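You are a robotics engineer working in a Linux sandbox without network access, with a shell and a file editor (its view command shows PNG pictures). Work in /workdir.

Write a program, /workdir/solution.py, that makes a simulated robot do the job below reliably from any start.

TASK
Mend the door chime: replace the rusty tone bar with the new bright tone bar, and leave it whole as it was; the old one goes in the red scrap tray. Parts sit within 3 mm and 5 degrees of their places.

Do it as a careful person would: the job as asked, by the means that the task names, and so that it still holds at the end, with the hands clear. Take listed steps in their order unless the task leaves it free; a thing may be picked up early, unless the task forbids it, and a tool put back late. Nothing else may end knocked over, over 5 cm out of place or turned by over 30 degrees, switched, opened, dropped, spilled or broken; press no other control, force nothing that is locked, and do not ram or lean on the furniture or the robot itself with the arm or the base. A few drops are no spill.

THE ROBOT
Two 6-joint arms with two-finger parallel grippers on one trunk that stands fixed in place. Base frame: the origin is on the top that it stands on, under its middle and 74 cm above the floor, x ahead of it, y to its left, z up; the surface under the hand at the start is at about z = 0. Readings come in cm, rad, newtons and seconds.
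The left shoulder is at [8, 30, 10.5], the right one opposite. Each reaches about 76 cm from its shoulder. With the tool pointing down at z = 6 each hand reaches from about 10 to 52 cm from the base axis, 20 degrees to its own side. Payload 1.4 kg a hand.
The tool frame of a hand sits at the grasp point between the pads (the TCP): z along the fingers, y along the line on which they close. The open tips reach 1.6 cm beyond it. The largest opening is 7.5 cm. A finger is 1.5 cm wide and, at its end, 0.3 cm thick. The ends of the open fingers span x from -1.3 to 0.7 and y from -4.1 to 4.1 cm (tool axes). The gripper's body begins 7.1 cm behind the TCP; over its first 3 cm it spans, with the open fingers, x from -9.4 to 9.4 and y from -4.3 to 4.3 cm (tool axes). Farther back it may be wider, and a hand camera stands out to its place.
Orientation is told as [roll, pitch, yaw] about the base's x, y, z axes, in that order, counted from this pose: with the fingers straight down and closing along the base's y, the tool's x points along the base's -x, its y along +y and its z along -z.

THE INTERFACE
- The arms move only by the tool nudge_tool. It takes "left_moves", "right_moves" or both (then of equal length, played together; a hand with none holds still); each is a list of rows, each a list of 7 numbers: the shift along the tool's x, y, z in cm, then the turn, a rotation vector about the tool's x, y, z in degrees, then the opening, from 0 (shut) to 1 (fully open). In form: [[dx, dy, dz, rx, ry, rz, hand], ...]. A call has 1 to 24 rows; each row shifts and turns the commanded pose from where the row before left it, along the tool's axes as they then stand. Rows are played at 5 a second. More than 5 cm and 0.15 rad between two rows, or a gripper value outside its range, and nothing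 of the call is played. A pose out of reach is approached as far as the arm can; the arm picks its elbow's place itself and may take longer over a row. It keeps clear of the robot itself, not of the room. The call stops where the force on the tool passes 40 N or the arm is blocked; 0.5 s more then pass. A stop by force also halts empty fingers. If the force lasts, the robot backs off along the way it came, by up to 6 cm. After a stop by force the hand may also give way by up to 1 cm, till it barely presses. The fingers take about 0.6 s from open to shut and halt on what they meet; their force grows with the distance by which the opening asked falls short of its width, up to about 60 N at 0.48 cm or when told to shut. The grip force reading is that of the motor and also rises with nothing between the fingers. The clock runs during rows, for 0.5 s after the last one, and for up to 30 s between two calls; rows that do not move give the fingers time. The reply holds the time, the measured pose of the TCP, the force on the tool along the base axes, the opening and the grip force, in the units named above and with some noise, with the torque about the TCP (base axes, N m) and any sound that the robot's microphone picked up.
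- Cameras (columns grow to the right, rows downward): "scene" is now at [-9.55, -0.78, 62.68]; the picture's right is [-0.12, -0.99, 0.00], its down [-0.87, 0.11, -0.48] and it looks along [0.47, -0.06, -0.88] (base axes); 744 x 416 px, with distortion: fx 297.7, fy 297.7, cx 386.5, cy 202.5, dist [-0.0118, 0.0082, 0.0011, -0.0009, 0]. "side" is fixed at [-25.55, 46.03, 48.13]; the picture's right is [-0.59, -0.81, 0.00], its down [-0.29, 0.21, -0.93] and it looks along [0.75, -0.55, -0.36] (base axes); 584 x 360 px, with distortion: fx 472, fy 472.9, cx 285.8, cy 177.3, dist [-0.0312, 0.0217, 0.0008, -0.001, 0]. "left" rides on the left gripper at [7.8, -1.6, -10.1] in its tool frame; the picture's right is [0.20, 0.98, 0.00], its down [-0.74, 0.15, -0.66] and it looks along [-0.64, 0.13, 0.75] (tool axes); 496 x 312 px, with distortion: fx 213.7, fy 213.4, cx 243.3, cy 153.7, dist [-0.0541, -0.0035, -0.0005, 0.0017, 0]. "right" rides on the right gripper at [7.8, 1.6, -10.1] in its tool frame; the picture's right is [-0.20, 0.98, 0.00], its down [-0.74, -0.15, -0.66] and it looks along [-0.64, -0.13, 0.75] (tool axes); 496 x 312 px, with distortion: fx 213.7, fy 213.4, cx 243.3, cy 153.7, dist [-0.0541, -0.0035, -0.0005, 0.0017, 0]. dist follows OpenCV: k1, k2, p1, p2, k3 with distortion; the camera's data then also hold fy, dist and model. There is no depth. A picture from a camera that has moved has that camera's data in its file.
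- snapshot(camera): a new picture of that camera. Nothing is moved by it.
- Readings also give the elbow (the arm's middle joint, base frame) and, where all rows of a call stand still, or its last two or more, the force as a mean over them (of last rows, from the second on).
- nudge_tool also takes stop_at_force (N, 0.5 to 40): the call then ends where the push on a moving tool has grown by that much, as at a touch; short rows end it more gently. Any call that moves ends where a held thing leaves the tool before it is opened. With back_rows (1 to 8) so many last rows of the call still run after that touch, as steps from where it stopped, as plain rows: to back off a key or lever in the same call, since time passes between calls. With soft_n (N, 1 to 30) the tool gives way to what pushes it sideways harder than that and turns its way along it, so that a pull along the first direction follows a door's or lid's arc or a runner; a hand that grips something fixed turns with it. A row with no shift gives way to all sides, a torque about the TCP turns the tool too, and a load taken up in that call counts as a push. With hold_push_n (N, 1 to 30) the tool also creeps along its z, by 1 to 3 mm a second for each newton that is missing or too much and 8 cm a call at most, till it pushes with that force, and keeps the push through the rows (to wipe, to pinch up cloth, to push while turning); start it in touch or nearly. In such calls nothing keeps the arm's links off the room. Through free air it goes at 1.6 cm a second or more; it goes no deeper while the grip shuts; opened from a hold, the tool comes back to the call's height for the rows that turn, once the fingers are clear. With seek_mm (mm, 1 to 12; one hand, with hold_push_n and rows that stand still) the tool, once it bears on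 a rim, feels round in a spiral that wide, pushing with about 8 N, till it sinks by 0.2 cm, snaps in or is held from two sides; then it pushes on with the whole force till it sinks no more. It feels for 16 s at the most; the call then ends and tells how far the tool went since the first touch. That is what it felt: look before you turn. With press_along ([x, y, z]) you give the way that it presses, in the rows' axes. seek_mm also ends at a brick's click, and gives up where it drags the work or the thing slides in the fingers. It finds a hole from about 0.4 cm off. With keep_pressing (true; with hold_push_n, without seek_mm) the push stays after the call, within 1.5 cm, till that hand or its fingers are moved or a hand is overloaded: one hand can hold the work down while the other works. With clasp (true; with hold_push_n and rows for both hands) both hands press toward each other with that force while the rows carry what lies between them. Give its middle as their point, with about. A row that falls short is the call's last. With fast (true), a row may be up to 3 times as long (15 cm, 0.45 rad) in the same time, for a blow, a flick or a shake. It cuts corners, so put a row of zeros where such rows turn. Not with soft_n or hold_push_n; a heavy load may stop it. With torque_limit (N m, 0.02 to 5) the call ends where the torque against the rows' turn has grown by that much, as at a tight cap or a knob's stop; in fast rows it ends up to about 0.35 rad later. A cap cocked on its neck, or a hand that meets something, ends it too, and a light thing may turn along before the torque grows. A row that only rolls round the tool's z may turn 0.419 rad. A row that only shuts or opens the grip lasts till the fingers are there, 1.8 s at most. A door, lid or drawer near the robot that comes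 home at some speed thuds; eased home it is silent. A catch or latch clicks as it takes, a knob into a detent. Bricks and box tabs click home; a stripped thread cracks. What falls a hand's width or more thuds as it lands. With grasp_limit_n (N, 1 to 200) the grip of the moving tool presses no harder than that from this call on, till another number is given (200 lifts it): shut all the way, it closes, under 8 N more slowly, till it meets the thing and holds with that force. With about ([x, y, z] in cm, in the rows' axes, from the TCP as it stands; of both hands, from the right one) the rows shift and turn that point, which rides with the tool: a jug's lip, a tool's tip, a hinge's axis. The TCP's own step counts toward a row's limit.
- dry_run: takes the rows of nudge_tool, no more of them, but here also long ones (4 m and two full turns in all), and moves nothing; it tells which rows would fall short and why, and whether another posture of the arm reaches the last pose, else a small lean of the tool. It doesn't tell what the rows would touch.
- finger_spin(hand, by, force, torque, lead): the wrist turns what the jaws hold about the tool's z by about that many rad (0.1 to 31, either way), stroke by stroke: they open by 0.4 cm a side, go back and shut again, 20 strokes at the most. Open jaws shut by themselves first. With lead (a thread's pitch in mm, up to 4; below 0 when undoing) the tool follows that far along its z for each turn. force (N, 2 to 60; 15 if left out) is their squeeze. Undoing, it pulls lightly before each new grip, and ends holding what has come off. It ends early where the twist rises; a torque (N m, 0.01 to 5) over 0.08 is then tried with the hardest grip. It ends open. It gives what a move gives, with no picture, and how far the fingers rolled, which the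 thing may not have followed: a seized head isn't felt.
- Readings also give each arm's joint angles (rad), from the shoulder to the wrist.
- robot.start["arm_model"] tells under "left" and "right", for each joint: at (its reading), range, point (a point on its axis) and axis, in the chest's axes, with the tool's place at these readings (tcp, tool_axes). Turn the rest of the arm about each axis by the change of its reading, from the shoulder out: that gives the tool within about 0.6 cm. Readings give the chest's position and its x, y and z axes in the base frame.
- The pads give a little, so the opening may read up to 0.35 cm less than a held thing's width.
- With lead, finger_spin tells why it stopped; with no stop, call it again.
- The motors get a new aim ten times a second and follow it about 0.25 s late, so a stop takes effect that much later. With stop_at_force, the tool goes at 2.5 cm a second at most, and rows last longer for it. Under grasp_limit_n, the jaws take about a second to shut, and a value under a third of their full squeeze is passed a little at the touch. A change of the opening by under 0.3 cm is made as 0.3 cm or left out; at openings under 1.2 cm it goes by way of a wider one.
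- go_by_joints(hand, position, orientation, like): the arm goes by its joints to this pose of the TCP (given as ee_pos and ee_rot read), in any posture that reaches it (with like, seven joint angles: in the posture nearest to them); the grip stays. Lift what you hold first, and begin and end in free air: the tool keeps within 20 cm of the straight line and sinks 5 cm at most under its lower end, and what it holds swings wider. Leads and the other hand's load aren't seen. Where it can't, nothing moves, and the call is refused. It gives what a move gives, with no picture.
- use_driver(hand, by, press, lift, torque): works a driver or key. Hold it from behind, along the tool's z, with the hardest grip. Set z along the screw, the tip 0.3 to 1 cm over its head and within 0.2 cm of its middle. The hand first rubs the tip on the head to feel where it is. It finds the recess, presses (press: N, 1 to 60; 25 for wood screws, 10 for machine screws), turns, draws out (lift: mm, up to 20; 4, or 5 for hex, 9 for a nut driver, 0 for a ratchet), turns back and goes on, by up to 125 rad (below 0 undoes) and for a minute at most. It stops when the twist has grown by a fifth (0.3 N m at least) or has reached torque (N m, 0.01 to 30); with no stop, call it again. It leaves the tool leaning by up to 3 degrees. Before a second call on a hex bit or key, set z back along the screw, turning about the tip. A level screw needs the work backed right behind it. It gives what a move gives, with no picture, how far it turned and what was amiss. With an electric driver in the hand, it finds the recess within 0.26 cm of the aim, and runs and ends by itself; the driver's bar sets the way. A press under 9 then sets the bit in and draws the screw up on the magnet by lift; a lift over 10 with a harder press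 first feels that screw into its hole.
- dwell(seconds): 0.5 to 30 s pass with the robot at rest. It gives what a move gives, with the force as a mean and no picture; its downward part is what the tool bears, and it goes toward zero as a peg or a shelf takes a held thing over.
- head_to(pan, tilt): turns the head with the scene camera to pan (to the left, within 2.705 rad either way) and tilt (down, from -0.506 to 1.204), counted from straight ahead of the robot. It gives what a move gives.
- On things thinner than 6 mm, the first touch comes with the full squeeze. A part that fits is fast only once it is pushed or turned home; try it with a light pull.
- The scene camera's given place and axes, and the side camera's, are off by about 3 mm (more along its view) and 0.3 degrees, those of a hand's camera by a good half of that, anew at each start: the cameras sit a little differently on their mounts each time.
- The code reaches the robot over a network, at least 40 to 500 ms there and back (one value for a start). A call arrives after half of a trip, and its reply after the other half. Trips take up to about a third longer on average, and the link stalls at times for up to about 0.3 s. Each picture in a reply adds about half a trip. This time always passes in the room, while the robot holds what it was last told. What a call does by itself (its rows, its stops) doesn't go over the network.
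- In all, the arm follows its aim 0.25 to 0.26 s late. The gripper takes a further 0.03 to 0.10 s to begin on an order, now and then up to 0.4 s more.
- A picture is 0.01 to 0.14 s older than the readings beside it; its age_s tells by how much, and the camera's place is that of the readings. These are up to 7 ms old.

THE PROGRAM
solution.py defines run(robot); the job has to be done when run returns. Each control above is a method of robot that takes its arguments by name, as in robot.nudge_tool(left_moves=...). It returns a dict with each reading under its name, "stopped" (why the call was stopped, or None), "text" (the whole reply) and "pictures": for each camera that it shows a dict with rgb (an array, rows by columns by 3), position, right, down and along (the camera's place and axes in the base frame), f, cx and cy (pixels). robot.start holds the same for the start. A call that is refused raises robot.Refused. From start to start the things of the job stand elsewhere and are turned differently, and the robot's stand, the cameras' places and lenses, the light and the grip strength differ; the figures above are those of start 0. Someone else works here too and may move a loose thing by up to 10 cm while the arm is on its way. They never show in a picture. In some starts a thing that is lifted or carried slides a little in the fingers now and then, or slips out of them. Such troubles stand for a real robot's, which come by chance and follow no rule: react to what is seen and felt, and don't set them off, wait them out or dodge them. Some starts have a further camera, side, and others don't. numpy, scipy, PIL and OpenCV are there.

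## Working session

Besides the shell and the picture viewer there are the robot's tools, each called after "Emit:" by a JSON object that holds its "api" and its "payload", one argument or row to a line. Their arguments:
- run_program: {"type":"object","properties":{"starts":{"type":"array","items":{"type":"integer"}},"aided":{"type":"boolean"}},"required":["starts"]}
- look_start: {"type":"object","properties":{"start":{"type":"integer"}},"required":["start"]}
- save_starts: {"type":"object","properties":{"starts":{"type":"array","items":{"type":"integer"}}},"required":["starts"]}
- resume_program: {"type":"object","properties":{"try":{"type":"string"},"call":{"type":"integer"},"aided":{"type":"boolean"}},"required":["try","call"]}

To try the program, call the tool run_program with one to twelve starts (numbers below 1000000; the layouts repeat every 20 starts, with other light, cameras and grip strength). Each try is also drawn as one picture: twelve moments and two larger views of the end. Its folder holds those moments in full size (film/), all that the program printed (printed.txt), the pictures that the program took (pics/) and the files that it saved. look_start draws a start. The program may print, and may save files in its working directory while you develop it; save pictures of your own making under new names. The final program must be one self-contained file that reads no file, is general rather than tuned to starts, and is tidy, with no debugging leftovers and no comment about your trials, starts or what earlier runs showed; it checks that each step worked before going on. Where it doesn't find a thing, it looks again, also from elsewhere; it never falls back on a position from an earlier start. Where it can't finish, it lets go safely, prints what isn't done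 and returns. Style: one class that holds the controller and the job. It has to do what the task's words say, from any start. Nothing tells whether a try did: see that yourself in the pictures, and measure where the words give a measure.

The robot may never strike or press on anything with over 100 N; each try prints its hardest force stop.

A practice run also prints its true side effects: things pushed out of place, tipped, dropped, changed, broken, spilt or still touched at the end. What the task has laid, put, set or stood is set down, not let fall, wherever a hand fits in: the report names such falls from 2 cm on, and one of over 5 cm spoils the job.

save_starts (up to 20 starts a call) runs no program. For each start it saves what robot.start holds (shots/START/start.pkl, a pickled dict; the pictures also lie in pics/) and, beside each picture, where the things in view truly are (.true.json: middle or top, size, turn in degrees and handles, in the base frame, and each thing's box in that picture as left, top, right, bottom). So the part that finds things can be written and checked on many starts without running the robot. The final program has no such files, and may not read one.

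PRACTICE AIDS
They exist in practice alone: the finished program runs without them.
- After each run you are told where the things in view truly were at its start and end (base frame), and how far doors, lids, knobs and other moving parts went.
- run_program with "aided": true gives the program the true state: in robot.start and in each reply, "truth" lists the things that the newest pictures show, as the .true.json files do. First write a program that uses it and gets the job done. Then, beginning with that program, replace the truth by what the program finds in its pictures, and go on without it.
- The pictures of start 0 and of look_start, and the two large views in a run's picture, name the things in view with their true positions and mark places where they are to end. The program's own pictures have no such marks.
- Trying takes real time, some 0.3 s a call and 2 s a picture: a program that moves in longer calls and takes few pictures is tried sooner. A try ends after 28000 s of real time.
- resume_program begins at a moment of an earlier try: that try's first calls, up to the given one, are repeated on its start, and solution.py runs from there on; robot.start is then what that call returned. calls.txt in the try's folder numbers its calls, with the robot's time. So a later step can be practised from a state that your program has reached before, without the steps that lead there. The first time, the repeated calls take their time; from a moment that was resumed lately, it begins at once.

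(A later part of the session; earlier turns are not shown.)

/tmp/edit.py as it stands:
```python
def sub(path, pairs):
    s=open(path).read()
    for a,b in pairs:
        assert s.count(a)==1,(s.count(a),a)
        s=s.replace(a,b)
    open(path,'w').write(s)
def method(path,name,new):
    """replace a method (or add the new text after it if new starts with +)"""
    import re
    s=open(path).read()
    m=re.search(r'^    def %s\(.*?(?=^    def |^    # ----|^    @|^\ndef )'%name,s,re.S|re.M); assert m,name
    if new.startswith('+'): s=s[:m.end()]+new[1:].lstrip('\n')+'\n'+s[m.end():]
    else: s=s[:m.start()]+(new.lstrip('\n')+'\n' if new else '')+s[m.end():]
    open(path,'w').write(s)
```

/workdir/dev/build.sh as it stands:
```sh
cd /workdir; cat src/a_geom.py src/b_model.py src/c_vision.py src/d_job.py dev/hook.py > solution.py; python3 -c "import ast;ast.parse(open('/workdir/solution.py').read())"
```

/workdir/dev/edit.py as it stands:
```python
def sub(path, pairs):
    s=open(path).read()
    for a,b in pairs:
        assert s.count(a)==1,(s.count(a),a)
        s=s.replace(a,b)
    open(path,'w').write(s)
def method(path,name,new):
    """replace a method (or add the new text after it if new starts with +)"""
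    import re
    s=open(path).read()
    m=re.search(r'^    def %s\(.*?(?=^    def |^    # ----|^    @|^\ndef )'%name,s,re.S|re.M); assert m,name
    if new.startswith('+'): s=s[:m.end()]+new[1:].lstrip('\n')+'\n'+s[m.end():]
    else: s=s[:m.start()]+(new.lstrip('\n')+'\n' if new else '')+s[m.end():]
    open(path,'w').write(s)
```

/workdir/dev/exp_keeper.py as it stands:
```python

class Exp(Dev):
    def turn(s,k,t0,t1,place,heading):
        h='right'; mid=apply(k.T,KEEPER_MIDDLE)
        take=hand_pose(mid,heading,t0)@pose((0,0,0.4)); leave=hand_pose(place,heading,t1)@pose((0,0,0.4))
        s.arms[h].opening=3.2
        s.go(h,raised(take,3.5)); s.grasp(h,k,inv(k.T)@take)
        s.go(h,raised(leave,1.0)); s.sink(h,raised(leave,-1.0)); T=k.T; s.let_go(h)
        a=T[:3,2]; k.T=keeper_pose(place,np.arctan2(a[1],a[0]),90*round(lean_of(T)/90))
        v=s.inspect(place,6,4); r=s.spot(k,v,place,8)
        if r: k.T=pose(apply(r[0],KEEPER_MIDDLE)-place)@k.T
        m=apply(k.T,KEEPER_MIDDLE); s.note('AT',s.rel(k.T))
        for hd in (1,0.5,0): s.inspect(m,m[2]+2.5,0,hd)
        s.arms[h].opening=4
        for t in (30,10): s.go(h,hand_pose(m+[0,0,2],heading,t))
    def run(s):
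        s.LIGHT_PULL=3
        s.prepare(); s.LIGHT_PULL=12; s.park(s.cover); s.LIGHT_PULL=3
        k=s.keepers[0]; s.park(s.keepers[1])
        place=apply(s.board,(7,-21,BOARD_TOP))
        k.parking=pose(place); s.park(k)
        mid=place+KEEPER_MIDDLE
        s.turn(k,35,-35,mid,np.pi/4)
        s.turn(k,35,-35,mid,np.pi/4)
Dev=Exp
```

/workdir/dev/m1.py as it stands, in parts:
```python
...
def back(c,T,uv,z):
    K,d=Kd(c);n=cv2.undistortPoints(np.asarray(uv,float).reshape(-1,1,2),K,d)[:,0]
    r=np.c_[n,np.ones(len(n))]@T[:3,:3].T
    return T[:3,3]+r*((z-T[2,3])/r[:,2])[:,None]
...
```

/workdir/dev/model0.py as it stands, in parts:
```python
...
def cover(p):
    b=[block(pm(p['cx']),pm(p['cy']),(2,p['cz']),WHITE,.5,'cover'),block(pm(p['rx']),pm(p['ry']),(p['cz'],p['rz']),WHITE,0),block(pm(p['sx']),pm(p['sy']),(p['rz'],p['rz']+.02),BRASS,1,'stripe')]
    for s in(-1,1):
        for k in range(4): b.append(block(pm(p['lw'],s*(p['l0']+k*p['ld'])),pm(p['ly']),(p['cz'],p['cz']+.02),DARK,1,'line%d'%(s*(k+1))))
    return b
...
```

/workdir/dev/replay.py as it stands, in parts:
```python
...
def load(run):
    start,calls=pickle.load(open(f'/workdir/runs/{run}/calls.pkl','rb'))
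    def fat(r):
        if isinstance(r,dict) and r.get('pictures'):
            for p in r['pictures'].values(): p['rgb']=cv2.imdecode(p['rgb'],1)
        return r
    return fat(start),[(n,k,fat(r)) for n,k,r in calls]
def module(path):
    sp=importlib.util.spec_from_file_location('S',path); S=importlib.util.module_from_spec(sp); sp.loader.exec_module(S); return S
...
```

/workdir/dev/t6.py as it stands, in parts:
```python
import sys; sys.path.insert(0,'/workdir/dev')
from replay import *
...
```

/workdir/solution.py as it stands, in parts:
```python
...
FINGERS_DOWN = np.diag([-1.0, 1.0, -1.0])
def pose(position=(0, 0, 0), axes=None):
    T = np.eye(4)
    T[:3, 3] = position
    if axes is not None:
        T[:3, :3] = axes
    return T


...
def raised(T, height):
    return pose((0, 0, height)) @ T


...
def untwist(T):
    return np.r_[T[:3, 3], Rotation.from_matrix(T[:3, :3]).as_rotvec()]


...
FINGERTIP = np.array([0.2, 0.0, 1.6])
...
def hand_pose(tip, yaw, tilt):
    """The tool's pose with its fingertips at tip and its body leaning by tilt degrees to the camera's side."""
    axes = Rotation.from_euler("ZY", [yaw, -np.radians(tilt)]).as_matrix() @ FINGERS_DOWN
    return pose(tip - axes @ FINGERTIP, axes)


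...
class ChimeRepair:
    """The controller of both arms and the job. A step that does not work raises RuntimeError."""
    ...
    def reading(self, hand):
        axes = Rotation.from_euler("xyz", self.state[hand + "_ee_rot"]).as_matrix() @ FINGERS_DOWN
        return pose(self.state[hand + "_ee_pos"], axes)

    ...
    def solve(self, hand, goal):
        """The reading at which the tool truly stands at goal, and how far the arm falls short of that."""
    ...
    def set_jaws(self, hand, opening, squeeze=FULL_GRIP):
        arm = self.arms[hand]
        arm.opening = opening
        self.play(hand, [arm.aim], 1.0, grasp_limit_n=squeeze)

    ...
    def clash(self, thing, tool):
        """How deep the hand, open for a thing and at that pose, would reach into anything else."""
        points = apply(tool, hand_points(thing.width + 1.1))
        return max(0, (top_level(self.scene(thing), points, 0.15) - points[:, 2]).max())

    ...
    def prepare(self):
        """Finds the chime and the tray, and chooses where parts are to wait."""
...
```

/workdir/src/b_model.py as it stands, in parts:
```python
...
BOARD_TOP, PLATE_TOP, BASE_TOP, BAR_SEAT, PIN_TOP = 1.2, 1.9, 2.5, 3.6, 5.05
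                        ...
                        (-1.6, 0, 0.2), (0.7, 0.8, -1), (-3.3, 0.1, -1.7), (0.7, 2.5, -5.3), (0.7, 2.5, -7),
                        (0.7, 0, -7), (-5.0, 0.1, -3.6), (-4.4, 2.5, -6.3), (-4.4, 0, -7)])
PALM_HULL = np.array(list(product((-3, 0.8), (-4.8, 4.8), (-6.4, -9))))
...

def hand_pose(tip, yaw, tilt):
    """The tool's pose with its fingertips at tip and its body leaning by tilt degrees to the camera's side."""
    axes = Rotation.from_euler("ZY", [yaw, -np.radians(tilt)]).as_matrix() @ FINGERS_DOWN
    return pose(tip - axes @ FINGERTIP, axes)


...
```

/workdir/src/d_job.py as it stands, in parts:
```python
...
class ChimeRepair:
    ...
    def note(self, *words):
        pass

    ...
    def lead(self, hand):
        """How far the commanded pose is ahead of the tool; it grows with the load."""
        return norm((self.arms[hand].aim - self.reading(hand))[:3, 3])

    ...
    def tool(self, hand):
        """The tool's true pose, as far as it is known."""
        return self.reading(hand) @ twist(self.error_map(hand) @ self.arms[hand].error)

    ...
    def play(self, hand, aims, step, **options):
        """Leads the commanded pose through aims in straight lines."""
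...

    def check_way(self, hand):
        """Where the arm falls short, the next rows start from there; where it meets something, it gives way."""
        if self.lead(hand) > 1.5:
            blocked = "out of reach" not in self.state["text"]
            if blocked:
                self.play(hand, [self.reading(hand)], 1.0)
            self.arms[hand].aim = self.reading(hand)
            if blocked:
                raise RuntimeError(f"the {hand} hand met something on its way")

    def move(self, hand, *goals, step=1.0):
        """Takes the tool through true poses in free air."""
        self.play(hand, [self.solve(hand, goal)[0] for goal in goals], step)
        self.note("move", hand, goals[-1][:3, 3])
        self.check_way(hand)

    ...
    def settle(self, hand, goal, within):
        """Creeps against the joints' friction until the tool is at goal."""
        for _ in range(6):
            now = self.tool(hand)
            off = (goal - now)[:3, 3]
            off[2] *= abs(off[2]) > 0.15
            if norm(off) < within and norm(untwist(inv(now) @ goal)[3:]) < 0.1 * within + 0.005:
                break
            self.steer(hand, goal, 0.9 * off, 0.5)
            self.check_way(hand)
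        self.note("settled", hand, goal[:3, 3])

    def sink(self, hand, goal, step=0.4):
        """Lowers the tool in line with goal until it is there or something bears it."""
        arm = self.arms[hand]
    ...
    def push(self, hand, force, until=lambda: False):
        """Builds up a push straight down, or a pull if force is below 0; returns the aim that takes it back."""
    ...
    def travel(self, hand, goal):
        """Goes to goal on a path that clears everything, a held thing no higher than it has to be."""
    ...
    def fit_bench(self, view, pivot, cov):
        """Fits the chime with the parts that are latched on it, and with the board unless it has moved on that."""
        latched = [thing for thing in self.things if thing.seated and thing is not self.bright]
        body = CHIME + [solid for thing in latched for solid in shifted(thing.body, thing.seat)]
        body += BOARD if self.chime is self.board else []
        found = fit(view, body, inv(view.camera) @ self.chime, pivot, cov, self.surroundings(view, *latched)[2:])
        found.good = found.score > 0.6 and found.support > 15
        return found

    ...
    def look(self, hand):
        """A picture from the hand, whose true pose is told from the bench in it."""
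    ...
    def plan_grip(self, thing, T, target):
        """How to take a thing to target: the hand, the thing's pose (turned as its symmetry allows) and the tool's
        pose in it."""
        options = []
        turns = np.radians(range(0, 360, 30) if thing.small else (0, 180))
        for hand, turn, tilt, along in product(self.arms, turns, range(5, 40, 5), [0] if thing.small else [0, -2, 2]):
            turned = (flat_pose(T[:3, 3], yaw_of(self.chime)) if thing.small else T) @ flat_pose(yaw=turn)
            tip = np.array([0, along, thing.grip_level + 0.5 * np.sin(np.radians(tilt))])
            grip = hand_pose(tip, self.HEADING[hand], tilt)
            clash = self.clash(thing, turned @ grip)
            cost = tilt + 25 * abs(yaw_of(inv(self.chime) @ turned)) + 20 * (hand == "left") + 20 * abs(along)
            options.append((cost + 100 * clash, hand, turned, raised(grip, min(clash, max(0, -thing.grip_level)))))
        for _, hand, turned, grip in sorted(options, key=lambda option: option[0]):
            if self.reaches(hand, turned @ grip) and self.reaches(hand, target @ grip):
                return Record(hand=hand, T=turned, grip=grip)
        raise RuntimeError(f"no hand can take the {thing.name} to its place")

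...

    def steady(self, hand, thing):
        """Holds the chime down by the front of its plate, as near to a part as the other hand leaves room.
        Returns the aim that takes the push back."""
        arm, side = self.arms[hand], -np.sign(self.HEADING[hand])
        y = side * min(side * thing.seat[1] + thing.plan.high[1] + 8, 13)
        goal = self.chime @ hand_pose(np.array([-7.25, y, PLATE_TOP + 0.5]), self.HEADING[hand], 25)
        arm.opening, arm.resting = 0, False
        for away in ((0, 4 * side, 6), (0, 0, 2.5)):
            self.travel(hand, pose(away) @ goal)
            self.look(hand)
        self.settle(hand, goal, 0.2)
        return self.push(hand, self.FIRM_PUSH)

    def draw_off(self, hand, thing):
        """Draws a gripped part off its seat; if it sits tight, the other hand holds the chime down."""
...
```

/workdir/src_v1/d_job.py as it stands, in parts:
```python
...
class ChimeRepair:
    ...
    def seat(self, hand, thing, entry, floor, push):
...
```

View /tmp/a.png

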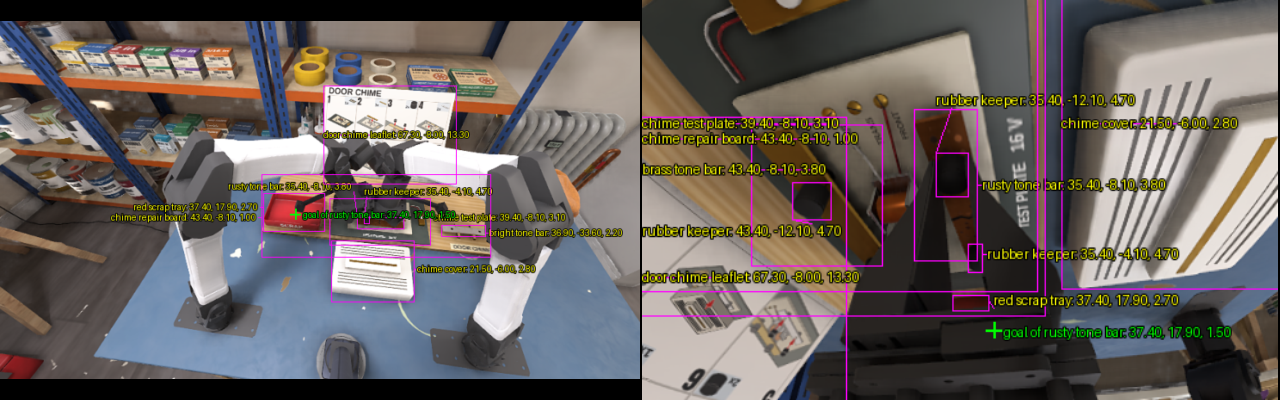

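```bash
cd /workdir && python3 - <<'E'
import sys; sys.path.insert(0,'dev'); from replay import *
s,c=load('013_start32')
std=set(s.keys())
for n in (40,41,43,45,50,51,55,60,61,62,63,64,70):
    r=c[n-1][2]; print(n,[l for l in r['text'].split('\n') if l.split(':')[0] not in std], r['left_joint angles'], r['left_elbow'],r['right_contact_force'])
print(r['right_joint angles'],r['right_ee_pos'],r['right_ee_rot'],r['left_ee_pos'],r['left_ee_rot'])
E
ls runs/013_start32/film runs/013_start32/pics | tr '\n' ' '
```

```text
40 ["right joints allow a turn about the tool's z of: [3.142, -1.047]"] [0.007, 0.44, 0.0, 1.319, 1.396, 1.566, 0.007] [19.2, 29.91, 34.38] [0.0, 0.4, 3.3]
41 ["left joints allow a turn about the tool's z of: [1.222, -2.967]"] [0.775, 0.267, 0.0, 1.625, 0.939, 1.269, -0.744] [12.41, 23.7, 35.99] [0.0, -0.4, 1.2]
43 ['left hand out of reach, approached as far as the arm can: row 2 (row 2: the arm would meet the other arm; short by 1.6 cm and 0.017 rad)', "left joints allow a turn about the tool's z of: [1.222, -2.967]"] [0.782, 0.276, 0.0, 1.621, 0.934, 1.269, -0.737] [12.5, 23.51, 35.9] [0.0, -0.3, 1.2]
45 ['left hand out of reach, approached as far as the arm can: row 1 (row 1: the arm would meet the other arm; short by 0.4 cm and 0.0 rad)', "left joints allow a turn about the tool's z of: [1.222, -2.967]"] [0.782, 0.276, 0.0, 1.621, 0.934, 1.269, -0.737] [12.5, 23.51, 35.9] [0.2, 0.6, 0.9]
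50 ['left hand out of reach, approached as far as the arm can: row 1 (row 1: the arm would meet the other arm; short by 0.5 cm and 0.0 rad)', "left joints allow a turn about the tool's z of: [1.222, -2.967]"] [0.782, 0.276, 0.0, 1.621, 0.934, 1.269, -0.737] [12.5, 23.51, 35.9] [-0.4, 0.4, 0.6]
51 ["left joints allow a turn about the tool's z of: [1.222, -2.967]"] [0.782, 0.278, 0.0, 1.632, 0.908, 1.267, -0.735] [12.59, 23.51, 35.9] [0.6, 0.7, 2.2]
55 ["left joints allow a turn about the tool's z of: [1.222, 0.0]"] [0.78, 0.271, 0.0, 1.66, 0.866, 1.253, -0.74] [12.4, 23.61, 35.88] [0.5, 0.9, 0.5]
60 ["left joints allow a turn about the tool's z of: [1.222, 0.0]"] [0.782, 0.281, 0.0, 1.655, 0.869, 1.255, -0.737] [12.6, 23.41, 35.91] [1.5, 2.5, 0.8]
61 ["left joints allow a turn about the tool's z of: [1.396, 0.0]"] [0.782, 0.29, 0.0, 1.655, 0.871, 1.257, -0.733] [12.8, 23.29, 35.82] [2.2, 0.9, 1.1]
62 ["left joints allow a turn about the tool's z of: [1.396, -0.175]"] [0.784, 0.29, 0.0, 1.655, 0.867, 1.26, -0.733] [12.8, 23.29, 35.82] [0.9, 1.3, 1.0]
63 ["right joints allow a turn about the tool's z of: [2.618, -0.175]"] [0.784, 0.29, 0.0, 1.656, 0.867, 1.264, -0.73] [12.8, 23.29, 35.82] [2.2, 2.0, -3.2]
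64 ["right joints allow a turn about the tool's z of: [0.0, -0.175]"] [0.784, 0.29, 0.0, 1.656, 0.866, 1.265, -0.728] [12.8, 23.29, 35.82] [1.3, 0.9, -4.1]
70 ["right joints allow a turn about the tool's z of: [0.0, -0.175]"] [0.782, 0.29, 0.0, 1.656, 0.866, 1.265, -0.728] [12.8, 23.29, 35.82] [2.1, 0.9, -4.4]
[0.604, 0.38, 0.0, 1.632, 1.115, 1.501, -0.935] [35.5, -12.51, 5.7] [0.031, -0.064, 1.539] [32.28, 0.77, 8.5] [0.003, -0.445, -1.562]
runs/013_start32/film: 00_0s.png 01_6s.png 02_17s.png 03_23s.png 04_34s.png 05_39s.png 06_55s.png 07_60s.png 08_71s.png 09_77s.png 10_90s.png 11_90s.png  runs/013_start32/pics: 000_left.json 000_left.png 000_right.json 000_right.png 000_scene.json 000_scene.png 000_side.json 000_side.png 003_right.json 003_right.png 005_right.json 005_right.png 014_right.json 014_right.png 021_right.json 021_right.png 030_right.json 030_right.png 032_right.json 032_right.png 035_right.json 035_right.png 045_right.json 045_right.png 050_left.json 050_left.png 052_left.json 052_left.png 
```

```bash
cd /workdir && python3 - <<'E'
import cv2,numpy as np
a=cv2.imread('runs/013_start32/film/10_90s.png'); print(a.shape)
h,w=a.shape[:2]
a=cv2.resize(a[int(h*.3):int(h*.65),int(w*.4):int(w*.75)],(700,400),interpolation=cv2.INTER_CUBIC)
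b=cv2.resize(cv2.imread('runs/013_start32/pics/052_left.png'),(636,400))
c=cv2.resize(cv2.imread('runs/013_start32/pics/000_side.png'),(700,432))
d=cv2.imread('runs/013_start32/pics/000_scene.png'); d=cv2.resize(d[40:220,180:445],(636,432),interpolation=cv2.INTER_CUBIC)
o=np.vstack([np.hstack([a,b]),np.hstack([c,d])]); cv2.imwrite('/tmp/a.png',(255*(o/255.)**.7).astype(np.uint8))
E
```

```text
(400, 640, 3)
```

View /tmp/a.png

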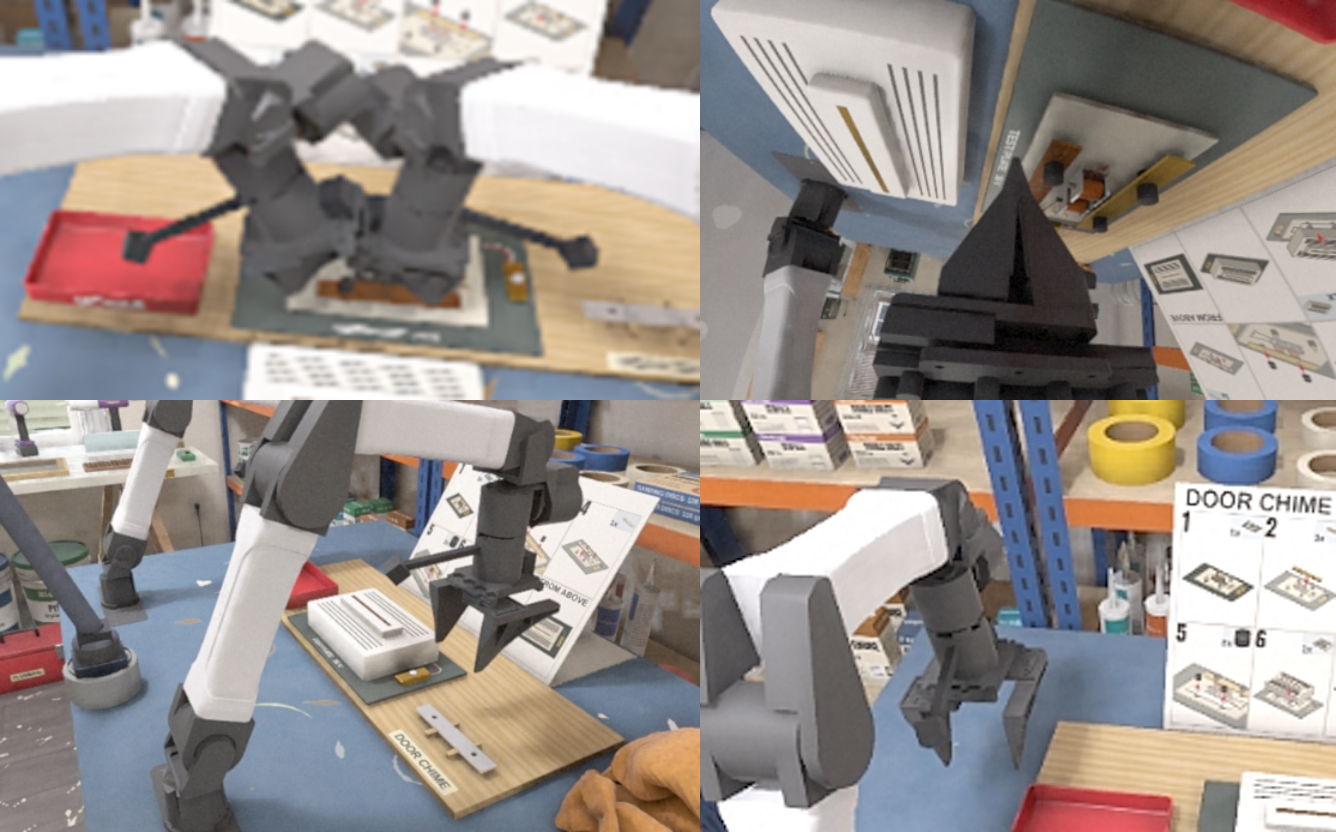

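```bash
cd /workdir && cat > dev/exp_gap.py <<'E'

class Exp(Dev):
    def run(s):
        s.prepare(); out=[]
        def rows(h,poses):
            at=s.reading(h); r=[]
            for T in poses:
                x=untwist(inv(at)@T); r.append([*x[:3].tolist(),*np.degrees(x[3:]).tolist(),0.2 if h=='right' else 0.0]); at=T
            return r
        s.set_jaws('left',0); s.set_jaws('right',1.5)
        for ky in (4,-4):
          for rh,rt in ((90,5),(90,20),(45,10),(0,5)):
            for lh in (-90,-45,0):
              for psi,lam in ((90,30),(135,30),(180,25)):
                for up,dn in ((0,0),(5,-4)):
                    R=s.chime@hand_pose(np.array([-4,ky,4.25+up]),np.radians(rh),rt)
                    ax=Rotation.from_rotvec(np.radians(lam)*np.array([-np.sin(np.radians(psi)),np.cos(np.radians(psi)),0])).as_matrix()@Rotation.from_euler('z',lh,degrees=True).as_matrix()@FINGERS_DOWN
                    L=[s.chime@pose(np.array([-7.25,ky+g,1.9+dn])-ax@FINGERTIP,ax) for g in range(22,3,-1)]
                    try: t=s.robot.dry_run(left_moves=rows('left',L),right_moves=rows('right',[R]*len(L)))['text']
                    except s.robot.Refused as e: t='REF '+str(e)
                    out.append(((ky,rh,rt,lh,psi,lam,up),t))
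        _pickle.dump(out,open('gap.pkl','wb')); print(out[0][1][:900])
Dev=Exp
E
sh dev/build.sh && cat dev/exp_gap.py >> solution.py
```

```text
(no output)
```

Emit:
{"api": "run_program", "payload": {
  "starts": [32]
}}

```text
start 32: the program ran to its end; ended at 12 s after 146 calls; force stops 0; side effects: none; picture: runs/014_start32/film.png
truly, at the start (base frame, cm): bright tone bar middle [36.9, -33.5, 2.2], turned -90.0 degrees; chime cover middle [39.4, -8.0, 4.8], turned -90.0 degrees; red scrap tray top [37.4, 18.0, 1.5], turned -90.0 degrees; red scrap tray middle [37.4, 18.0, 2.7], turned -90.0 degrees; chime test plate middle [39.4, -8.0, 3.1], turned -90.0 degrees; chime repair board middle [43.4, -8.0, 1.0], turned -90.0 degrees; orange crew t-shirt middle [49.1, -56.1, 4.6], its own corners (two of the hem, then the upper outer ends) [[53.4, -46.3, 0.2], [51.5, -49.5, 0.2], [45.1, -46.5, 3.1], [46.5, -46.6, 0.4]], the middle of its top edge [47.0, -62.0, 7.9], 12% lying open; door chime leaflet middle [67.3, -8.0, 13.3], turned -90.0 degrees
truly, at the end (base frame, cm): bright tone bar middle [36.9, -33.5, 2.2], turned -90.0 degrees; chime cover middle [39.4, -8.0, 4.8], turned -90.0 degrees; red scrap tray top [37.4, 18.0, 1.5], turned -90.0 degrees; red scrap tray middle [37.4, 18.0, 2.7], turned -90.0 degrees; chime test plate middle [39.4, -8.0, 3.1], turned -90.0 degrees; chime repair board middle [43.4, -8.0, 1.0], turned -90.0 degrees; orange crew t-shirt middle [49.1, -56.1, 4.6], its own corners (two of the hem, then the upper outer ends) [[53.4, -46.3, 0.2], [51.5, -49.5, 0.2], [45.1, -46.5, 3.1], [46.5, -46.6, 0.4]], the middle of its top edge [47.0, -62.0, 7.9], 12% lying open; door chime leaflet middle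 [67.3, -8.0, 13.3], turned -90.0 degrees
left hand would fall short: row 12, 13, 14, 15, 16, 17, 18, 19 (row 12: the arm would meet the other arm; short by 1.0 cm and 0.0 rad; another posture of the arm reaches the last pose)
```

```bash
cd /workdir && cat > dev/gap.py <<'E'
import pickle,re,sys,collections
out=pickle.load(open(sys.argv[1]+'/gap.pkl','rb')); tab=collections.OrderedDict()
for k,t in out:
    m=[(int(a),w) for a,w in re.findall(r'\(row (\d+): ([^;]*)',t)]
    if m:
        r,w=min(m); v='%2d%s'%(24-r,'' if 'other arm' in w else '!')
    else: v=' 4' if not t.startswith('REF') else 'RF'
    tab.setdefault(k[:3],collections.OrderedDict()).setdefault(k[3:6],[]).append(v)
print(' '*14,'  '.join('%d/%d/%d'%k for k in list(tab.values())[0]))
for k,d in tab.items(): print('%-14s'%(k,),'    '.join('%-7s'%','.join(v) for v in d.values()))
print(set(re.sub(r'[\d.]+','',w) for k,t in out for w in re.findall(r'\(row \d+: ([^;]*)',t)))
E
python3 dev/gap.py runs/014_start32
```

```text
               -90/90/30  -90/135/30  -90/180/25  -45/90/30  -45/135/30  -45/180/25  0/90/30  0/135/30  0/180/25
(4, 90, 5)     12,12       8,14       4,19      12, 9      10,13      17,20       8, 5       8,10      14,17  
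(4, 90, 20)     6,10       4,11       4, 4       7, 6       5,11      13,18       4, 4       4, 7      10,15  
(4, 45, 10)     9,11       4, 7       5,12      10, 8       7, 8      14,14       6, 4       5, 7      12,13  
(4, 0, 5)       6, 7       4, 8      14,15       7, 5       4, 8       9,14       5, 4       4, 5       8,12  
(-4, 90, 5)    11,12       4,14       4,19      12,10      10,14      17,21       9, 6       8,11      14,18  
(-4, 90, 20)    5,10       4,11       4, 4       6, 8       6,12      13,18       4, 4       4, 8      10,16  
(-4, 45, 10)    8,11       4, 7       6, 9       8, 9       7, 8      14,14       6, 5       5, 7      12,12  
(-4, 0, 5)      6, 8       4, 9      15,16       6, 6       4, 8       9,14       4, 4       4, 5       9,12  
{'the arm would meet the other arm'}
```

```bash
cd /workdir && python3 - <<'E'
import sys; sys.path.insert(0,'/workdir/dev')
from edit import *
J='src/d_job.py'
sub('src/b_model.py',[
('''(0.7, 0, -7), (-5.0, 0.1, -3.6), (-4.4, 2.5, -6.3), (-4.4, 0, -7)])''','''(0.7, 0, -7), (-5.0, 0.1, -3.6), (-4.4, 2.5, -6.3), (-9.4, 0.1, -7.4), (-9.4, 2.5, -8)])'''),
('''def hand_pose(tip, yaw, tilt):
    """The tool's pose with its fingertips at tip and its body leaning by tilt degrees to the camera's side."""
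    axes = Rotation.from_euler("ZY", [yaw, -np.radians(tilt)]).as_matrix() @ FINGERS_DOWN''',
'''def hand_pose(tip, yaw, tilt, lean=0):
    """The tool's pose with its fingertips at tip. Its body leans by tilt degrees to the camera's side and by lean
    degrees to the left of that."""
    axes = Rotation.from_euler("ZXY", [yaw, -np.radians(lean), -np.radians(tilt)]).as_matrix() @ FINGERS_DOWN'''),
])
method(J,'steady','''
    def steady(self, hand, thing):
        """Holds the chime down by the front of its plate, leaning away from the hand that grips a part.
        Returns the aim that takes the push back."""
        arm, side = self.arms[hand], -np.sign(self.HEADING[hand])
        y = side * min(side * thing.seat[1] + thing.plan.high[1] + 8.7, 13.3)
        goal = self.chime @ hand_pose(np.array([-7.3, y, PLATE_TOP + 0.6]), 0, 15, 27 * side)
        arm.opening, arm.resting = 0, False
        for away in ((0, 6 * side, 6), (0, side, 2.5)):
            self.travel(hand, pose(away) @ goal)
            self.look(hand)
        self.settle(hand, goal, 0.2)
        return self.push(hand, self.FIRM_PUSH)
''')
sub(J,[
('''        self.note("settled", hand, goal[:3, 3])
''','''        self.note("settled", hand, goal[:3, 3])
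        if norm((goal - self.tool(hand))[:3, 3]) > 1:
            raise RuntimeError(f"the {hand} hand does not get there")
'''),
('''        for hand, turn, tilt, along in product(self.arms, turns, range(5, 40, 5), [0] if thing.small else [0, -2, 2]):''',
'''        tilts = range(20 if thing.small and thing.seated else 5, 40, 5)  # leaves room for the hand that steadies
        for hand, turn, tilt, along in product(self.arms, turns, tilts, [0] if thing.small else [0, -2, 2]):'''),
('''        for away in ((0, 6 * side, 6), (0, side, 2.5)):
            self.travel(hand, pose(away) @ goal)
            self.look(hand)
        self.settle(hand, goal, 0.2)''','''        self.travel(hand, pose((0, 6 * side, 6)) @ goal)
        self.look(hand)
        self.move(hand, pose((0, side, 2.5)) @ goal)
        self.look(hand)
        self.move(hand, goal)
        self.settle(hand, goal, 0.2)'''),
])
E
sed -i 's/(7,-21,BOARD_TOP)/(5,-26,BOARD_TOP)/' dev/exp_keeper.py; sed -i 's/k=s.keepers\[0\]; s.park(s.keepers\[1\])/k=s.keepers[1]; s.park(s.keepers[0])/' dev/exp_keeper.py; sh dev/build.sh && cat dev/exp_keeper.py >> solution.py
```

```text
(no output)
```

Emit:
{"api": "run_program", "payload": {
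  "starts": [32]
}}

```text
start 32: the program ran to its end; ended at 171 s after 145 calls; force stops 0; side effects: none; picture: runs/015_start32/film.png
truly, at the start (base frame, cm): bright tone bar middle [36.9, -33.5, 2.2], turned -90.0 degrees; chime cover middle [39.4, -8.0, 4.8], turned -90.0 degrees; red scrap tray top [37.4, 18.0, 1.5], turned -90.0 degrees; red scrap tray middle [37.4, 18.0, 2.7], turned -90.0 degrees; chime test plate middle [39.4, -8.0, 3.1], turned -90.0 degrees; chime repair board middle [43.4, -8.0, 1.0], turned -90.0 degrees; orange crew t-shirt middle [49.1, -56.1, 4.6], its own corners (two of the hem, then the upper outer ends) [[53.4, -46.3, 0.2], [51.5, -49.5, 0.2], [45.1, -46.5, 3.1], [46.5, -46.6, 0.4]], the middle of its top edge [47.0, -62.0, 7.9], 12% lying open; door chime leaflet middle [67.3, -8.0, 13.3], turned -90.0 degrees
truly, at the end (base frame, cm): brass tone bar middle [43.4, -8.0, 3.8], turned -90.0 degrees; bright tone bar middle [36.9, -33.5, 2.2], turned -90.0 degrees; rubber keeper middle [43.4, -4.0, 4.7], turned -90.0 degrees; rubber keeper middle [43.4, -12.0, 4.7], turned -90.0 degrees; rubber keeper middle [39.5, 0.1, 3.4], turned -90.0 degrees; rubber keeper middle [45.1, -33.0, 2.0], turned -46.0 degrees; chime cover middle [21.5, -6.1, 2.8], turned -90.0 degrees; rusty tone bar middle [35.4, -8.0, 3.8], turned -90.0 degrees; red scrap tray top [37.4, 18.0, 1.5], turned -90.0 degrees; red scrap tray middle [37.4, 18.0, 2.7], turned -90.0 degrees; chime test plate middle [39.4, -8.0, 3.1], turned -90.0 degrees; chime repair board middle [43.4, -8.0, 1.0], turned -90.0 degrees; orange crew t-shirt middle [49.1, -56.1, 4.6], its own corners (two of the hem, then the upper outer ends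) [[53.4, -46.3, 0.2], [51.5, -49.5, 0.2], [45.1, -46.5, 3.1], [46.5, -46.6, 0.4]], the middle of its top edge [47.0, -62.0, 7.9], 12% lying open; door chime leaflet middle [67.3, -8.0, 13.3], turned -90.0 degrees
CRASH ^^^^^^^^^^^^^^^^^^^^^^^^^^^^^^^^^^^^^^^^^^
  File "solution.py", line 663, in move
    self.check_way(hand)
    ~~~~~~~~~~~~~~^^^^^^
  File "solution.py", line 657, in check_way
    raise RuntimeError(f"the {hand} hand met something on its way")
RuntimeError: the right hand met something on its way
```

```bash
cd /workdir && awk '($1>=36 && $1<=66) || $1>=112' runs/015_start32/log.txt | grep -v "^  File\|^    " | cut -c1-175 | awk '!/ see keeper/ || $6>0.6' | head -120
```

```text
 36  40.5 sink r tip [-4.03 4.07 4.35] lead [-0.01 -0.01 -0.20] F [-1.0 -0.5 0.2] w 2.65 off [-0.04 0.06 -0.03]
 37  41.5 gripped r tip [-4.01 4.03 4.36] lead [-0.03 0.03 -0.21] F [0.4 0.2 0.7] w 1.50 
 38  41.5 look right sc 0.98 sup 179 x [-0.04 0.02 0.01][-0.0 -0.0 0.1] g [0.8 0.8 0.8]
 39  42.7 pull r tip [-3.99 3.99 4.36] lead [-0.03 0.03 0.16] F [-0.7 0.6 -2.5] w 1.50 -2.5 -0.2
 41  46.5 move l tip [-7.19 19.43 8.42] lead [-0.15 -0.12 0.07] F [-0.2 0.2 0.7] w 0.00 off [0.15 0.12 -0.07]
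 42  46.5 look left sc 0.61 sup 102 x [-0.26 -0.53 0.42][-1.5 -1.3 0.8] g [0.9 1.0 0.9]
 43  48.8 move l tip [-7.25 14.32 5.26] lead [-0.06 -0.03 -0.25] F [-0.4 0.6 0.4] w 0.00 off [0.05 0.03 0.26]
 44  48.8 look left sc 0.59 sup 94 x [-0.05 -0.09 -0.05][0.1 -0.1 -0.1] g [1.0 1.1 1.0]
 45  50.5 move l tip [-7.18 13.23 2.84] lead [-0.12 0.06 -0.34] F [-0.7 0.1 -0.5] w 0.00 off [0.12 -0.06 0.34]
 46  51.3 settled l tip [-7.36 13.37 2.39] lead [-0.05 -0.02 -0.19] F [0.2 0.3 -0.1] w 0.00 off [-0.06 0.07 -0.11]
 47  52.7 push l tip [-7.17 13.23 2.35] lead [-0.23 0.12 -0.85] F [0.2 0.4 2.9] w 0.00 1.9 2.9
 48  53.9 push l tip [-7.01 12.97 2.30] lead [-0.46 0.42 -1.49] F [-0.5 1.6 3.7] w 0.00 2.2 3.7
 49  55.1 push l tip [-7.01 12.93 2.26] lead [-0.62 0.65 -2.14] F [-1.6 3.2 6.8] w 0.00 0.0 6.8
 50  56.2 push l tip [-6.88 12.77 2.24] lead [-0.92 1.02 -2.82] F [-1.1 4.0 10.8] w 0.00 1.5 10.8
 51  57.4 push l tip [-6.91 12.74 2.17] lead [-1.12 1.33 -3.45] F [-3.1 5.8 15.2] w 0.00 0.2 15.2
 52  58.5 push l tip [-6.87 12.68 2.15] lead [-1.37 1.69 -4.02] F [-2.4 6.7 16.0] w 0.00 1.4 16.0
 53  59.7 push l tip [-6.90 12.67 2.12] lead [-1.58 2.02 -4.48] F [-3.0 7.5 19.8] w 0.00 1.2 19.8
 54  60.9 pull r tip [-3.99 3.99 4.36] lead [-0.04 0.04 0.48] F [0.6 -0.1 -3.6] w 1.50 -3.6 19.6
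 55  62.1 pull r tip [-4.04 4.00 4.39] lead [-0.00 0.04 1.14] F [0.6 -0.1 -6.8] w 1.50 -6.8 19.2
 56  63.3 pull r tip [-4.06 3.99 4.43] lead [0.02 0.03 1.80] F [0.7 1.6 -7.3] w 1.50 -7.3 17.3
 57  64.6 pull r tip [-4.03 3.97 4.47] lead [0.02 0.05 2.46] F [1.8 1.1 -10.4] w 1.50 -10.4 19.5
 58  65.8 pull r tip [-3.99 3.92 4.51] lead [-0.02 0.10 3.11] F [3.3 2.8 -14.3] w 1.50 -14.3 20.0
 59   HEARD pop
 59  67.0 pull r tip [-3.72 4.33 8.70] lead [-0.24 -0.21 -0.29] F [-0.6 -0.8 0.5] w 1.50 0.5 18.9
 60  67.7 move r tip [-4.18 3.92 8.65] lead [0.20 0.07 0.03] F [-1.2 -0.2 -0.3] w 1.50 thing [-4.18 3.93 8.20][0.1 -0.2 -0.0] off [-0.20 -0.07 -0.03]
 62  74.5 move l tip [-4.83 37.37 10.90] lead [0.09 0.17 0.20] F [0.3 -1.0 -0.3] w 0.00 off [-0.09 -0.17 -0.20]
 63  77.1 move r tip [-0.21 7.93 3.82] lead [0.21 0.16 -0.17] F [-1.8 -1.3 0.4] w 1.50 thing [-0.21 7.94 3.37][0.0 0.0 0.2] off [-0.21 -0.16 0.17]
 64  77.1 look right sc 0.95 sup 165 x [-0.15 0.09 -0.05][-0.0 -0.0 -0.1] g [0.8 0.7 0.8]
 64  77.1 see keeper sc 0.80 sup 8 at [-0.14 7.71 3.34][0.0 0.0 0.2] x [-0.01 0.01 0.07][-0.0 0.0 0.0]
 65  78.2 sink r tip [-0.04 8.04 3.28] lead [0.19 0.16 -0.11] F [0.3 -0.1 -0.5] w 1.50 thing [-0.05 8.06 2.91][0.0 0.0 0.2] off [-0.05 -0.04 1.41]
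 66  79.0 sink r tip [0.11 8.28 3.17] lead [0.07 -0.02 -0.37] F [-0.4 0.4 -0.7] w 1.50 thing [0.11 8.29 2.79][0.4 -0.2 0.2] off [0.10 0.18 1.29]
112 137.7 sink r tip [5.05 -26.11 1.94] lead [0.06 -0.07 -0.30] F [0.1 0.4 -0.7] w 1.50 thing [5.05 -26.03 1.48][0.1 -0.6 0.4] off [0.03 -0.03 1.28]
113 138.4 sink r tip [4.98 -26.12 1.67] lead [0.10 -0.04 -0.43] F [0.4 0.1 2.0] w 1.50 thing [4.98 -26.04 1.20][0.1 -0.4 0.5] off [-0.03 -0.04 1.00]
114 139.2 sink r tip [5.00 -26.10 1.66] lead [0.11 -0.03 -0.82] F [0.8 -0.6 5.8] w 1.50 thing [5.00 -26.02 1.19][0.1 -0.7 0.5] off [-0.03 -0.02 0.99]
115 140.0 sink r tip [5.03 -26.03 1.64] lead [0.09 -0.08 -1.20] F [0.1 -0.7 7.1] w 1.50 thing [5.03 -25.95 1.17][0.1 -0.6 0.5] off [0.01 0.04 0.97]
116 140.7 sink r tip [5.03 -26.01 1.62] lead [0.08 -0.13 -1.58] F [-0.5 -0.7 9.3] w 1.50 thing [5.03 -25.93 1.15][0.0 -0.6 0.3] off [0.01 0.07 0.95]
120 144.1 look right sc 0.82 sup 66 x [0.03 0.08 0.03][-0.1 0.1 0.0] g [0.7 0.7 0.7]
120 144.1 see keeper sc 1.00 sup 40 at [5.03 -26.00 1.20][0.0 -0.0 0.2] x [0.03 0.00 0.00][0.0 -0.0 -0.0]
121 147.1 move r tip [5.10 -25.95 5.09] lead [0.07 0.13 0.00] F [1.3 -0.3 1.3] w 3.20 off [-0.09 -0.11 -0.02]
122 147.1 look right sc 0.94 sup 121 x [-0.02 -0.19 0.08][0.3 0.4 0.0] g [0.9 0.9 0.9]
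123 148.5 move r tip [5.15 -25.87 3.40] lead [0.08 0.02 -0.33] F [-0.1 -0.2 0.0] w 3.20 off [-0.05 -0.03 0.28]
124 148.5 look right sc 0.91 sup 96 x [0.00 0.02 0.09][0.1 0.2 -0.1] g [0.8 0.8 0.9]
124 148.5 see keeper sc 1.00 sup 42 at [5.16 -25.93 1.20][-0.0 0.0 0.2] x [0.13 0.07 -0.00][-0.0 0.0 -0.0]
125 150.1 settled r tip [5.25 -25.87 3.09] lead [0.14 0.11 -0.28] F [-1.0 -0.3 0.3] w 2.70 off [-0.08 -0.10 -0.03]
126 151.1 sink r tip [5.34 -25.76 2.41] lead [0.11 0.08 -0.22] F [-1.8 0.7 -0.5] w 2.70 off [0.02 0.01 0.78]
127 152.1 sink r tip [5.43 -25.81 1.90] lead [0.02 0.12 -0.32] F [1.9 -0.7 0.7] w 2.70 off [0.10 -0.04 0.28]
128 152.9 sink r tip [5.37 -25.74 1.65] lead [0.00 0.08 -0.30] F [1.3 -0.5 0.1] w 2.70 off [0.05 0.03 0.03]
129 154.3 gripped r tip [5.34 -25.76 1.57] lead [0.04 0.10 -0.22] F [-1.5 1.4 0.4] w 1.38 
130 154.3 look right sc 0.90 sup 77 x [-0.01 0.08 0.06][0.0 0.1 -0.1] g [0.8 0.8 0.9]
130 154.3 see keeper sc 1.00 sup 10 at [5.28 -25.92 1.21][-0.0 -0.0 0.2] x [0.12 0.01 0.01][0.0 -0.0 -0.0]
131 157.6 move r tip [4.63 -26.18 3.15] lead [0.41 0.40 -1.02] F [-0.2 -1.1 -0.6] w 1.38 thing [4.36 -26.46 2.99][-37.5 36.8 0.3] off [-0.51 -0.30 0.80]
132 157.6 look right sc 0.97 sup 59 x [0.02 -0.02 0.07][0.3 0.3 -0.2] g [0.8 0.8 0.8]
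132 157.6 see keeper sc 1.00 sup 10 at [4.36 -26.39 3.12][-37.1 36.9 0.2] x [0.02 0.01 0.07][-0.0 0.0 0.0]
133 158.8 sink r tip [4.93 -25.93 2.78] lead [0.47 0.38 -1.01] F [-1.5 -0.2 -0.6] w 1.38 thing [4.67 -26.20 2.69][-37.2 37.0 0.3] off [-0.21 -0.06 2.43]
134 159.6 sink r tip [5.13 -25.80 2.51] lead [0.41 0.29 -1.15] F [0.7 -0.7 -0.5] w 1.38 thing [4.87 -26.07 2.42][-37.3 37.0 0.4] off [-0.01 0.07 2.16]
135 160.3 sink r tip [5.14 -25.73 2.16] lead [0.39 0.17 -1.20] F [-1.0 -0.2 0.0] w 1.38 thing [4.88 -26.00 2.07][-37.4 37.4 0.5] off [0.01 0.14 1.80]
136 161.1 sink r tip [5.32 -25.71 1.89] lead [0.21 0.05 -1.34] F [-0.2 -0.2 1.3] w 1.38 thing [5.05 -25.98 1.81][-37.4 37.1 0.4] off [0.19 0.16 1.54]
137 161.9 sink r tip [5.33 -25.80 1.88] lead [0.06 0.00 -1.72] F [2.4 0.2 4.1] w 1.38 thing [5.07 -26.07 1.79][-38.0 37.0 0.5] off [0.20 0.09 1.52]
138 162.6 sink r tip [5.32 -25.88 1.89] lead [-0.06 0.01 -2.13] F [2.2 1.1 5.6] w 1.38 thing [5.06 -26.15 1.80][-38.3 36.5 0.4] off [0.17 0.02 1.53]
139 163.4 sink r tip [5.34 -25.84 1.85] lead [-0.19 -0.05 -2.49] F [2.3 1.6 6.3] w 1.38 thing [5.08 -26.11 1.76][-38.4 36.3 0.3] off [0.18 0.06 1.49]
143 166.7 look right sc 0.97 sup 54 x [0.11 -0.12 0.01][0.1 0.2 0.0] g [0.9 0.8 0.9]
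144 169.8 move r tip [4.22 -22.86 5.83] lead [1.11 1.05 0.33] F [1.3 -0.3 0.5] w 7.50 off [-1.09 -1.15 -0.14]
Traceback (most recent call last):
RuntimeError: the right hand met something on its way
```

```bash
cd /workdir && python3 - <<'E'
import sys,pickle; sys.path.insert(0,'dev'); from replay import *
s,c=load('015_start32'); std=set(s.keys())
for n in (131,133,136,141,144):
    r=c[n-1][2]; print(n,[l for l in r['text'].split('\n') if 'reach' in l], r['right_joint angles'])
S=module('/workdir/solution.py')
class R:
    class Refused(Exception): pass
jobs=[]
for k in (0,2,8,1):
    r=R(); r.start=pickle.load(open(f'/workdir/shots/{k}/start.pkl','rb')); j=S.ChimeRepair(r); j.prepare(); j.cover.T=j.cover.parking; jobs.append(j)
for place in ((7,-22),(5,-24),(11,-21),(12,-12)):
  for hd in (60,75,90,105):
    o=[]
    for j in jobs:
        ok=[]
        for t in range(-40,45,5):
            T=j.board@S.hand_pose(np.array([*place,1.95]),np.radians(hd),t)@S.pose((0,0,.4))
            if all(j.solve('right',G)[1]<0.1 for G in (T,S.raised(T,4))) and j.clash(j.keepers[0],T)<0.05: ok.append(t)
        o.append((min(ok),max(ok)) if ok else None)
    print(place,hd,o)
E
```

```text
131 ['right hand out of reach, approached as far as the arm can: row 12 (row 12: joint 4 at its end (1 is at the shoulder); short by 0.2 cm and 0.087 rad)'] [0.061, 0.855, 0.0, 1.016, 1.525, 1.778, -0.698]
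133 [] [0.066, 0.878, 0.0, 0.993, 1.531, 1.778, -0.693]
136 [] [0.072, 0.908, 0.0, 0.976, 1.522, 1.778, -0.688]
141 [] [0.073, 0.911, 0.0, 0.977, 1.511, 1.791, -0.688]
144 [] [0.094, 0.262, 0.0, 1.751, 0.951, 1.58, -1.445]
(7, -22) 60 [(-15, 40), (-35, 40), (-5, 40), (-30, 40)]
(7, -22) 75 [(-35, 40), (-40, 40), (-15, 40), (-40, 40)]
(7, -22) 90 [(-35, 35), (-35, 30), (-35, 40), (-35, 40)]
(7, -22) 105 [(-35, 20), (-35, 5), (-35, 35), (-35, 20)]
(5, -24) 60 [(-25, 40), (-40, 40), (-15, 40), (-35, 40)]
(5, -24) 75 [(-40, 40), (-40, 40), (-25, 40), (-40, 40)]
(5, -24) 90 [(-40, 35), (-40, 25), (-40, 40), (-40, 35)]
(5, -24) 105 [(-35, 15), (-35, 0), (-35, 35), (-35, 15)]
(11, -21) 60 [(0, 40), (-20, 40), (5, 40), (-15, 40)]
(11, -21) 75 [(-15, 40), (-40, 40), (0, 40), (-35, 40)]
(11, -21) 90 [(-40, 25), (-40, 30), (-15, 40), (-40, 40)]
(11, -21) 105 [(-40, 15), (-40, 10), (-40, 20), (-40, 25)]
(12, -12) 60 [(5, 40), (-10, 40), (10, 40), (-5, 40)]
(12, -12) 75 [(0, 40), (-25, 40), (10, 40), (-15, 40)]
(12, -12) 90 [(-15, 40), (-40, 40), (10, 40), (-35, 40)]
(12, -12) 105 [(-35, 15), (-35, 30), None, (-35, 35)]
```

```bash
cd /workdir && python3 - <<'E'
import sys; sys.path.insert(0,'/workdir/dev')
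from edit import *
J='src/d_job.py'
method(J,'check_way','''
    def check_way(self, hand):
        """Where the arm falls short, the next rows start from there; where it meets something, it gives way."""
        if "out of reach" in self.state["text"]:
            self.arms[hand].aim = self.reading(hand)
        elif self.lead(hand) > 1.7:
            self.play(hand, [self.reading(hand)], 1.0)
            self.arms[hand].aim = self.reading(hand)
            raise RuntimeError(f"the {hand} hand met something on its way")
''')
sub(J,[('found.good = found.score > 0.6 and found.support > 15','found.good = found.score > 0.6 and found.support > 15 or found.score > 0.5 and found.support > 75')])
E
sed -i 's/(5,-26,BOARD_TOP)/(5,-23,BOARD_TOP)/; s/np.pi\/4)/np.radians(85))/' dev/exp_keeper.py; sh dev/build.sh && cat dev/exp_keeper.py >> solution.py
```

```text
(no output)
```

Emit:
{"api": "run_program", "payload": {
  "starts": [22]
}}

```text
start 22: the program ran to its end; ended at 131 s after 100 calls; force stops 0; side effects: dc frame is still touched; dc keeper3 is still touched; picture: runs/016_start22/film.png
truly, at the start (base frame, cm): bright tone bar middle [31.9, -43.5, 2.2], turned -90.0 degrees; chime cover middle [34.4, -18.0, 4.8], turned -90.0 degrees; red scrap tray top [32.4, 8.0, 1.5], turned -90.0 degrees; chime test plate middle [34.4, -18.0, 3.1], turned -90.0 degrees; chime repair board middle [38.4, -18.0, 1.0], turned -90.0 degrees; red scrap tray middle [32.4, 8.0, 2.7], turned -90.0 degrees; door chime leaflet middle [62.3, -18.0, 13.3], turned -90.0 degrees; orange crew t-shirt middle [44.1, -66.1, 4.6], its own corners (two of the hem, then the upper outer ends) [[48.4, -56.3, 0.2], [46.5, -59.5, 0.2], [40.1, -56.5, 3.1],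 [41.5, -56.6, 0.4]], the middle of its top edge [42.0, -72.0, 7.9], 12% lying open
truly, at the end (base frame, cm): brass tone bar middle [38.4, -18.0, 3.8], turned -90.0 degrees; bright tone bar middle [31.9, -43.5, 2.2], turned -90.0 degrees; rubber keeper middle [38.4, -14.0, 4.7], turned -90.0 degrees; rubber keeper middle [38.4, -22.0, 4.7], turned -90.0 degrees; rubber keeper middle [30.4, -22.0, 4.7], turned -88.0 degrees; chime cover middle [16.8, -6.2, 2.8], turned -90.0 degrees; rusty tone bar middle [30.5, -18.0, 3.8], turned -90.0 degrees; red scrap tray top [32.4, 8.0, 1.5], turned -90.0 degrees; chime test plate middle [34.4, -18.0, 3.1], turned -90.0 degrees; chime repair board middle [38.4, -18.0, 1.0], turned -90.0 degrees; red scrap tray middle [32.4, 8.0, 2.7], turned -90.0 degrees; door chime leaflet middle [62.3, -18.0, 13.3], turned -90.0 degrees
CRASH    self.play(hand, [pose(aim[:3, 3] + by, turn.as_matrix() @ aim[:3, :3])], step)
    ~~~~~~~~~^^^^^^^^^^^^^^^^^^^^^^^^^^^^^^^^^^^^^^^^^^^^^^^^^^^^^^^^^^^^^^^^^^^^^
  File "solution.py", line 626, in play
    raise RuntimeError(f"the {hand} hand was stopped")
RuntimeError: the left hand was stopped
```

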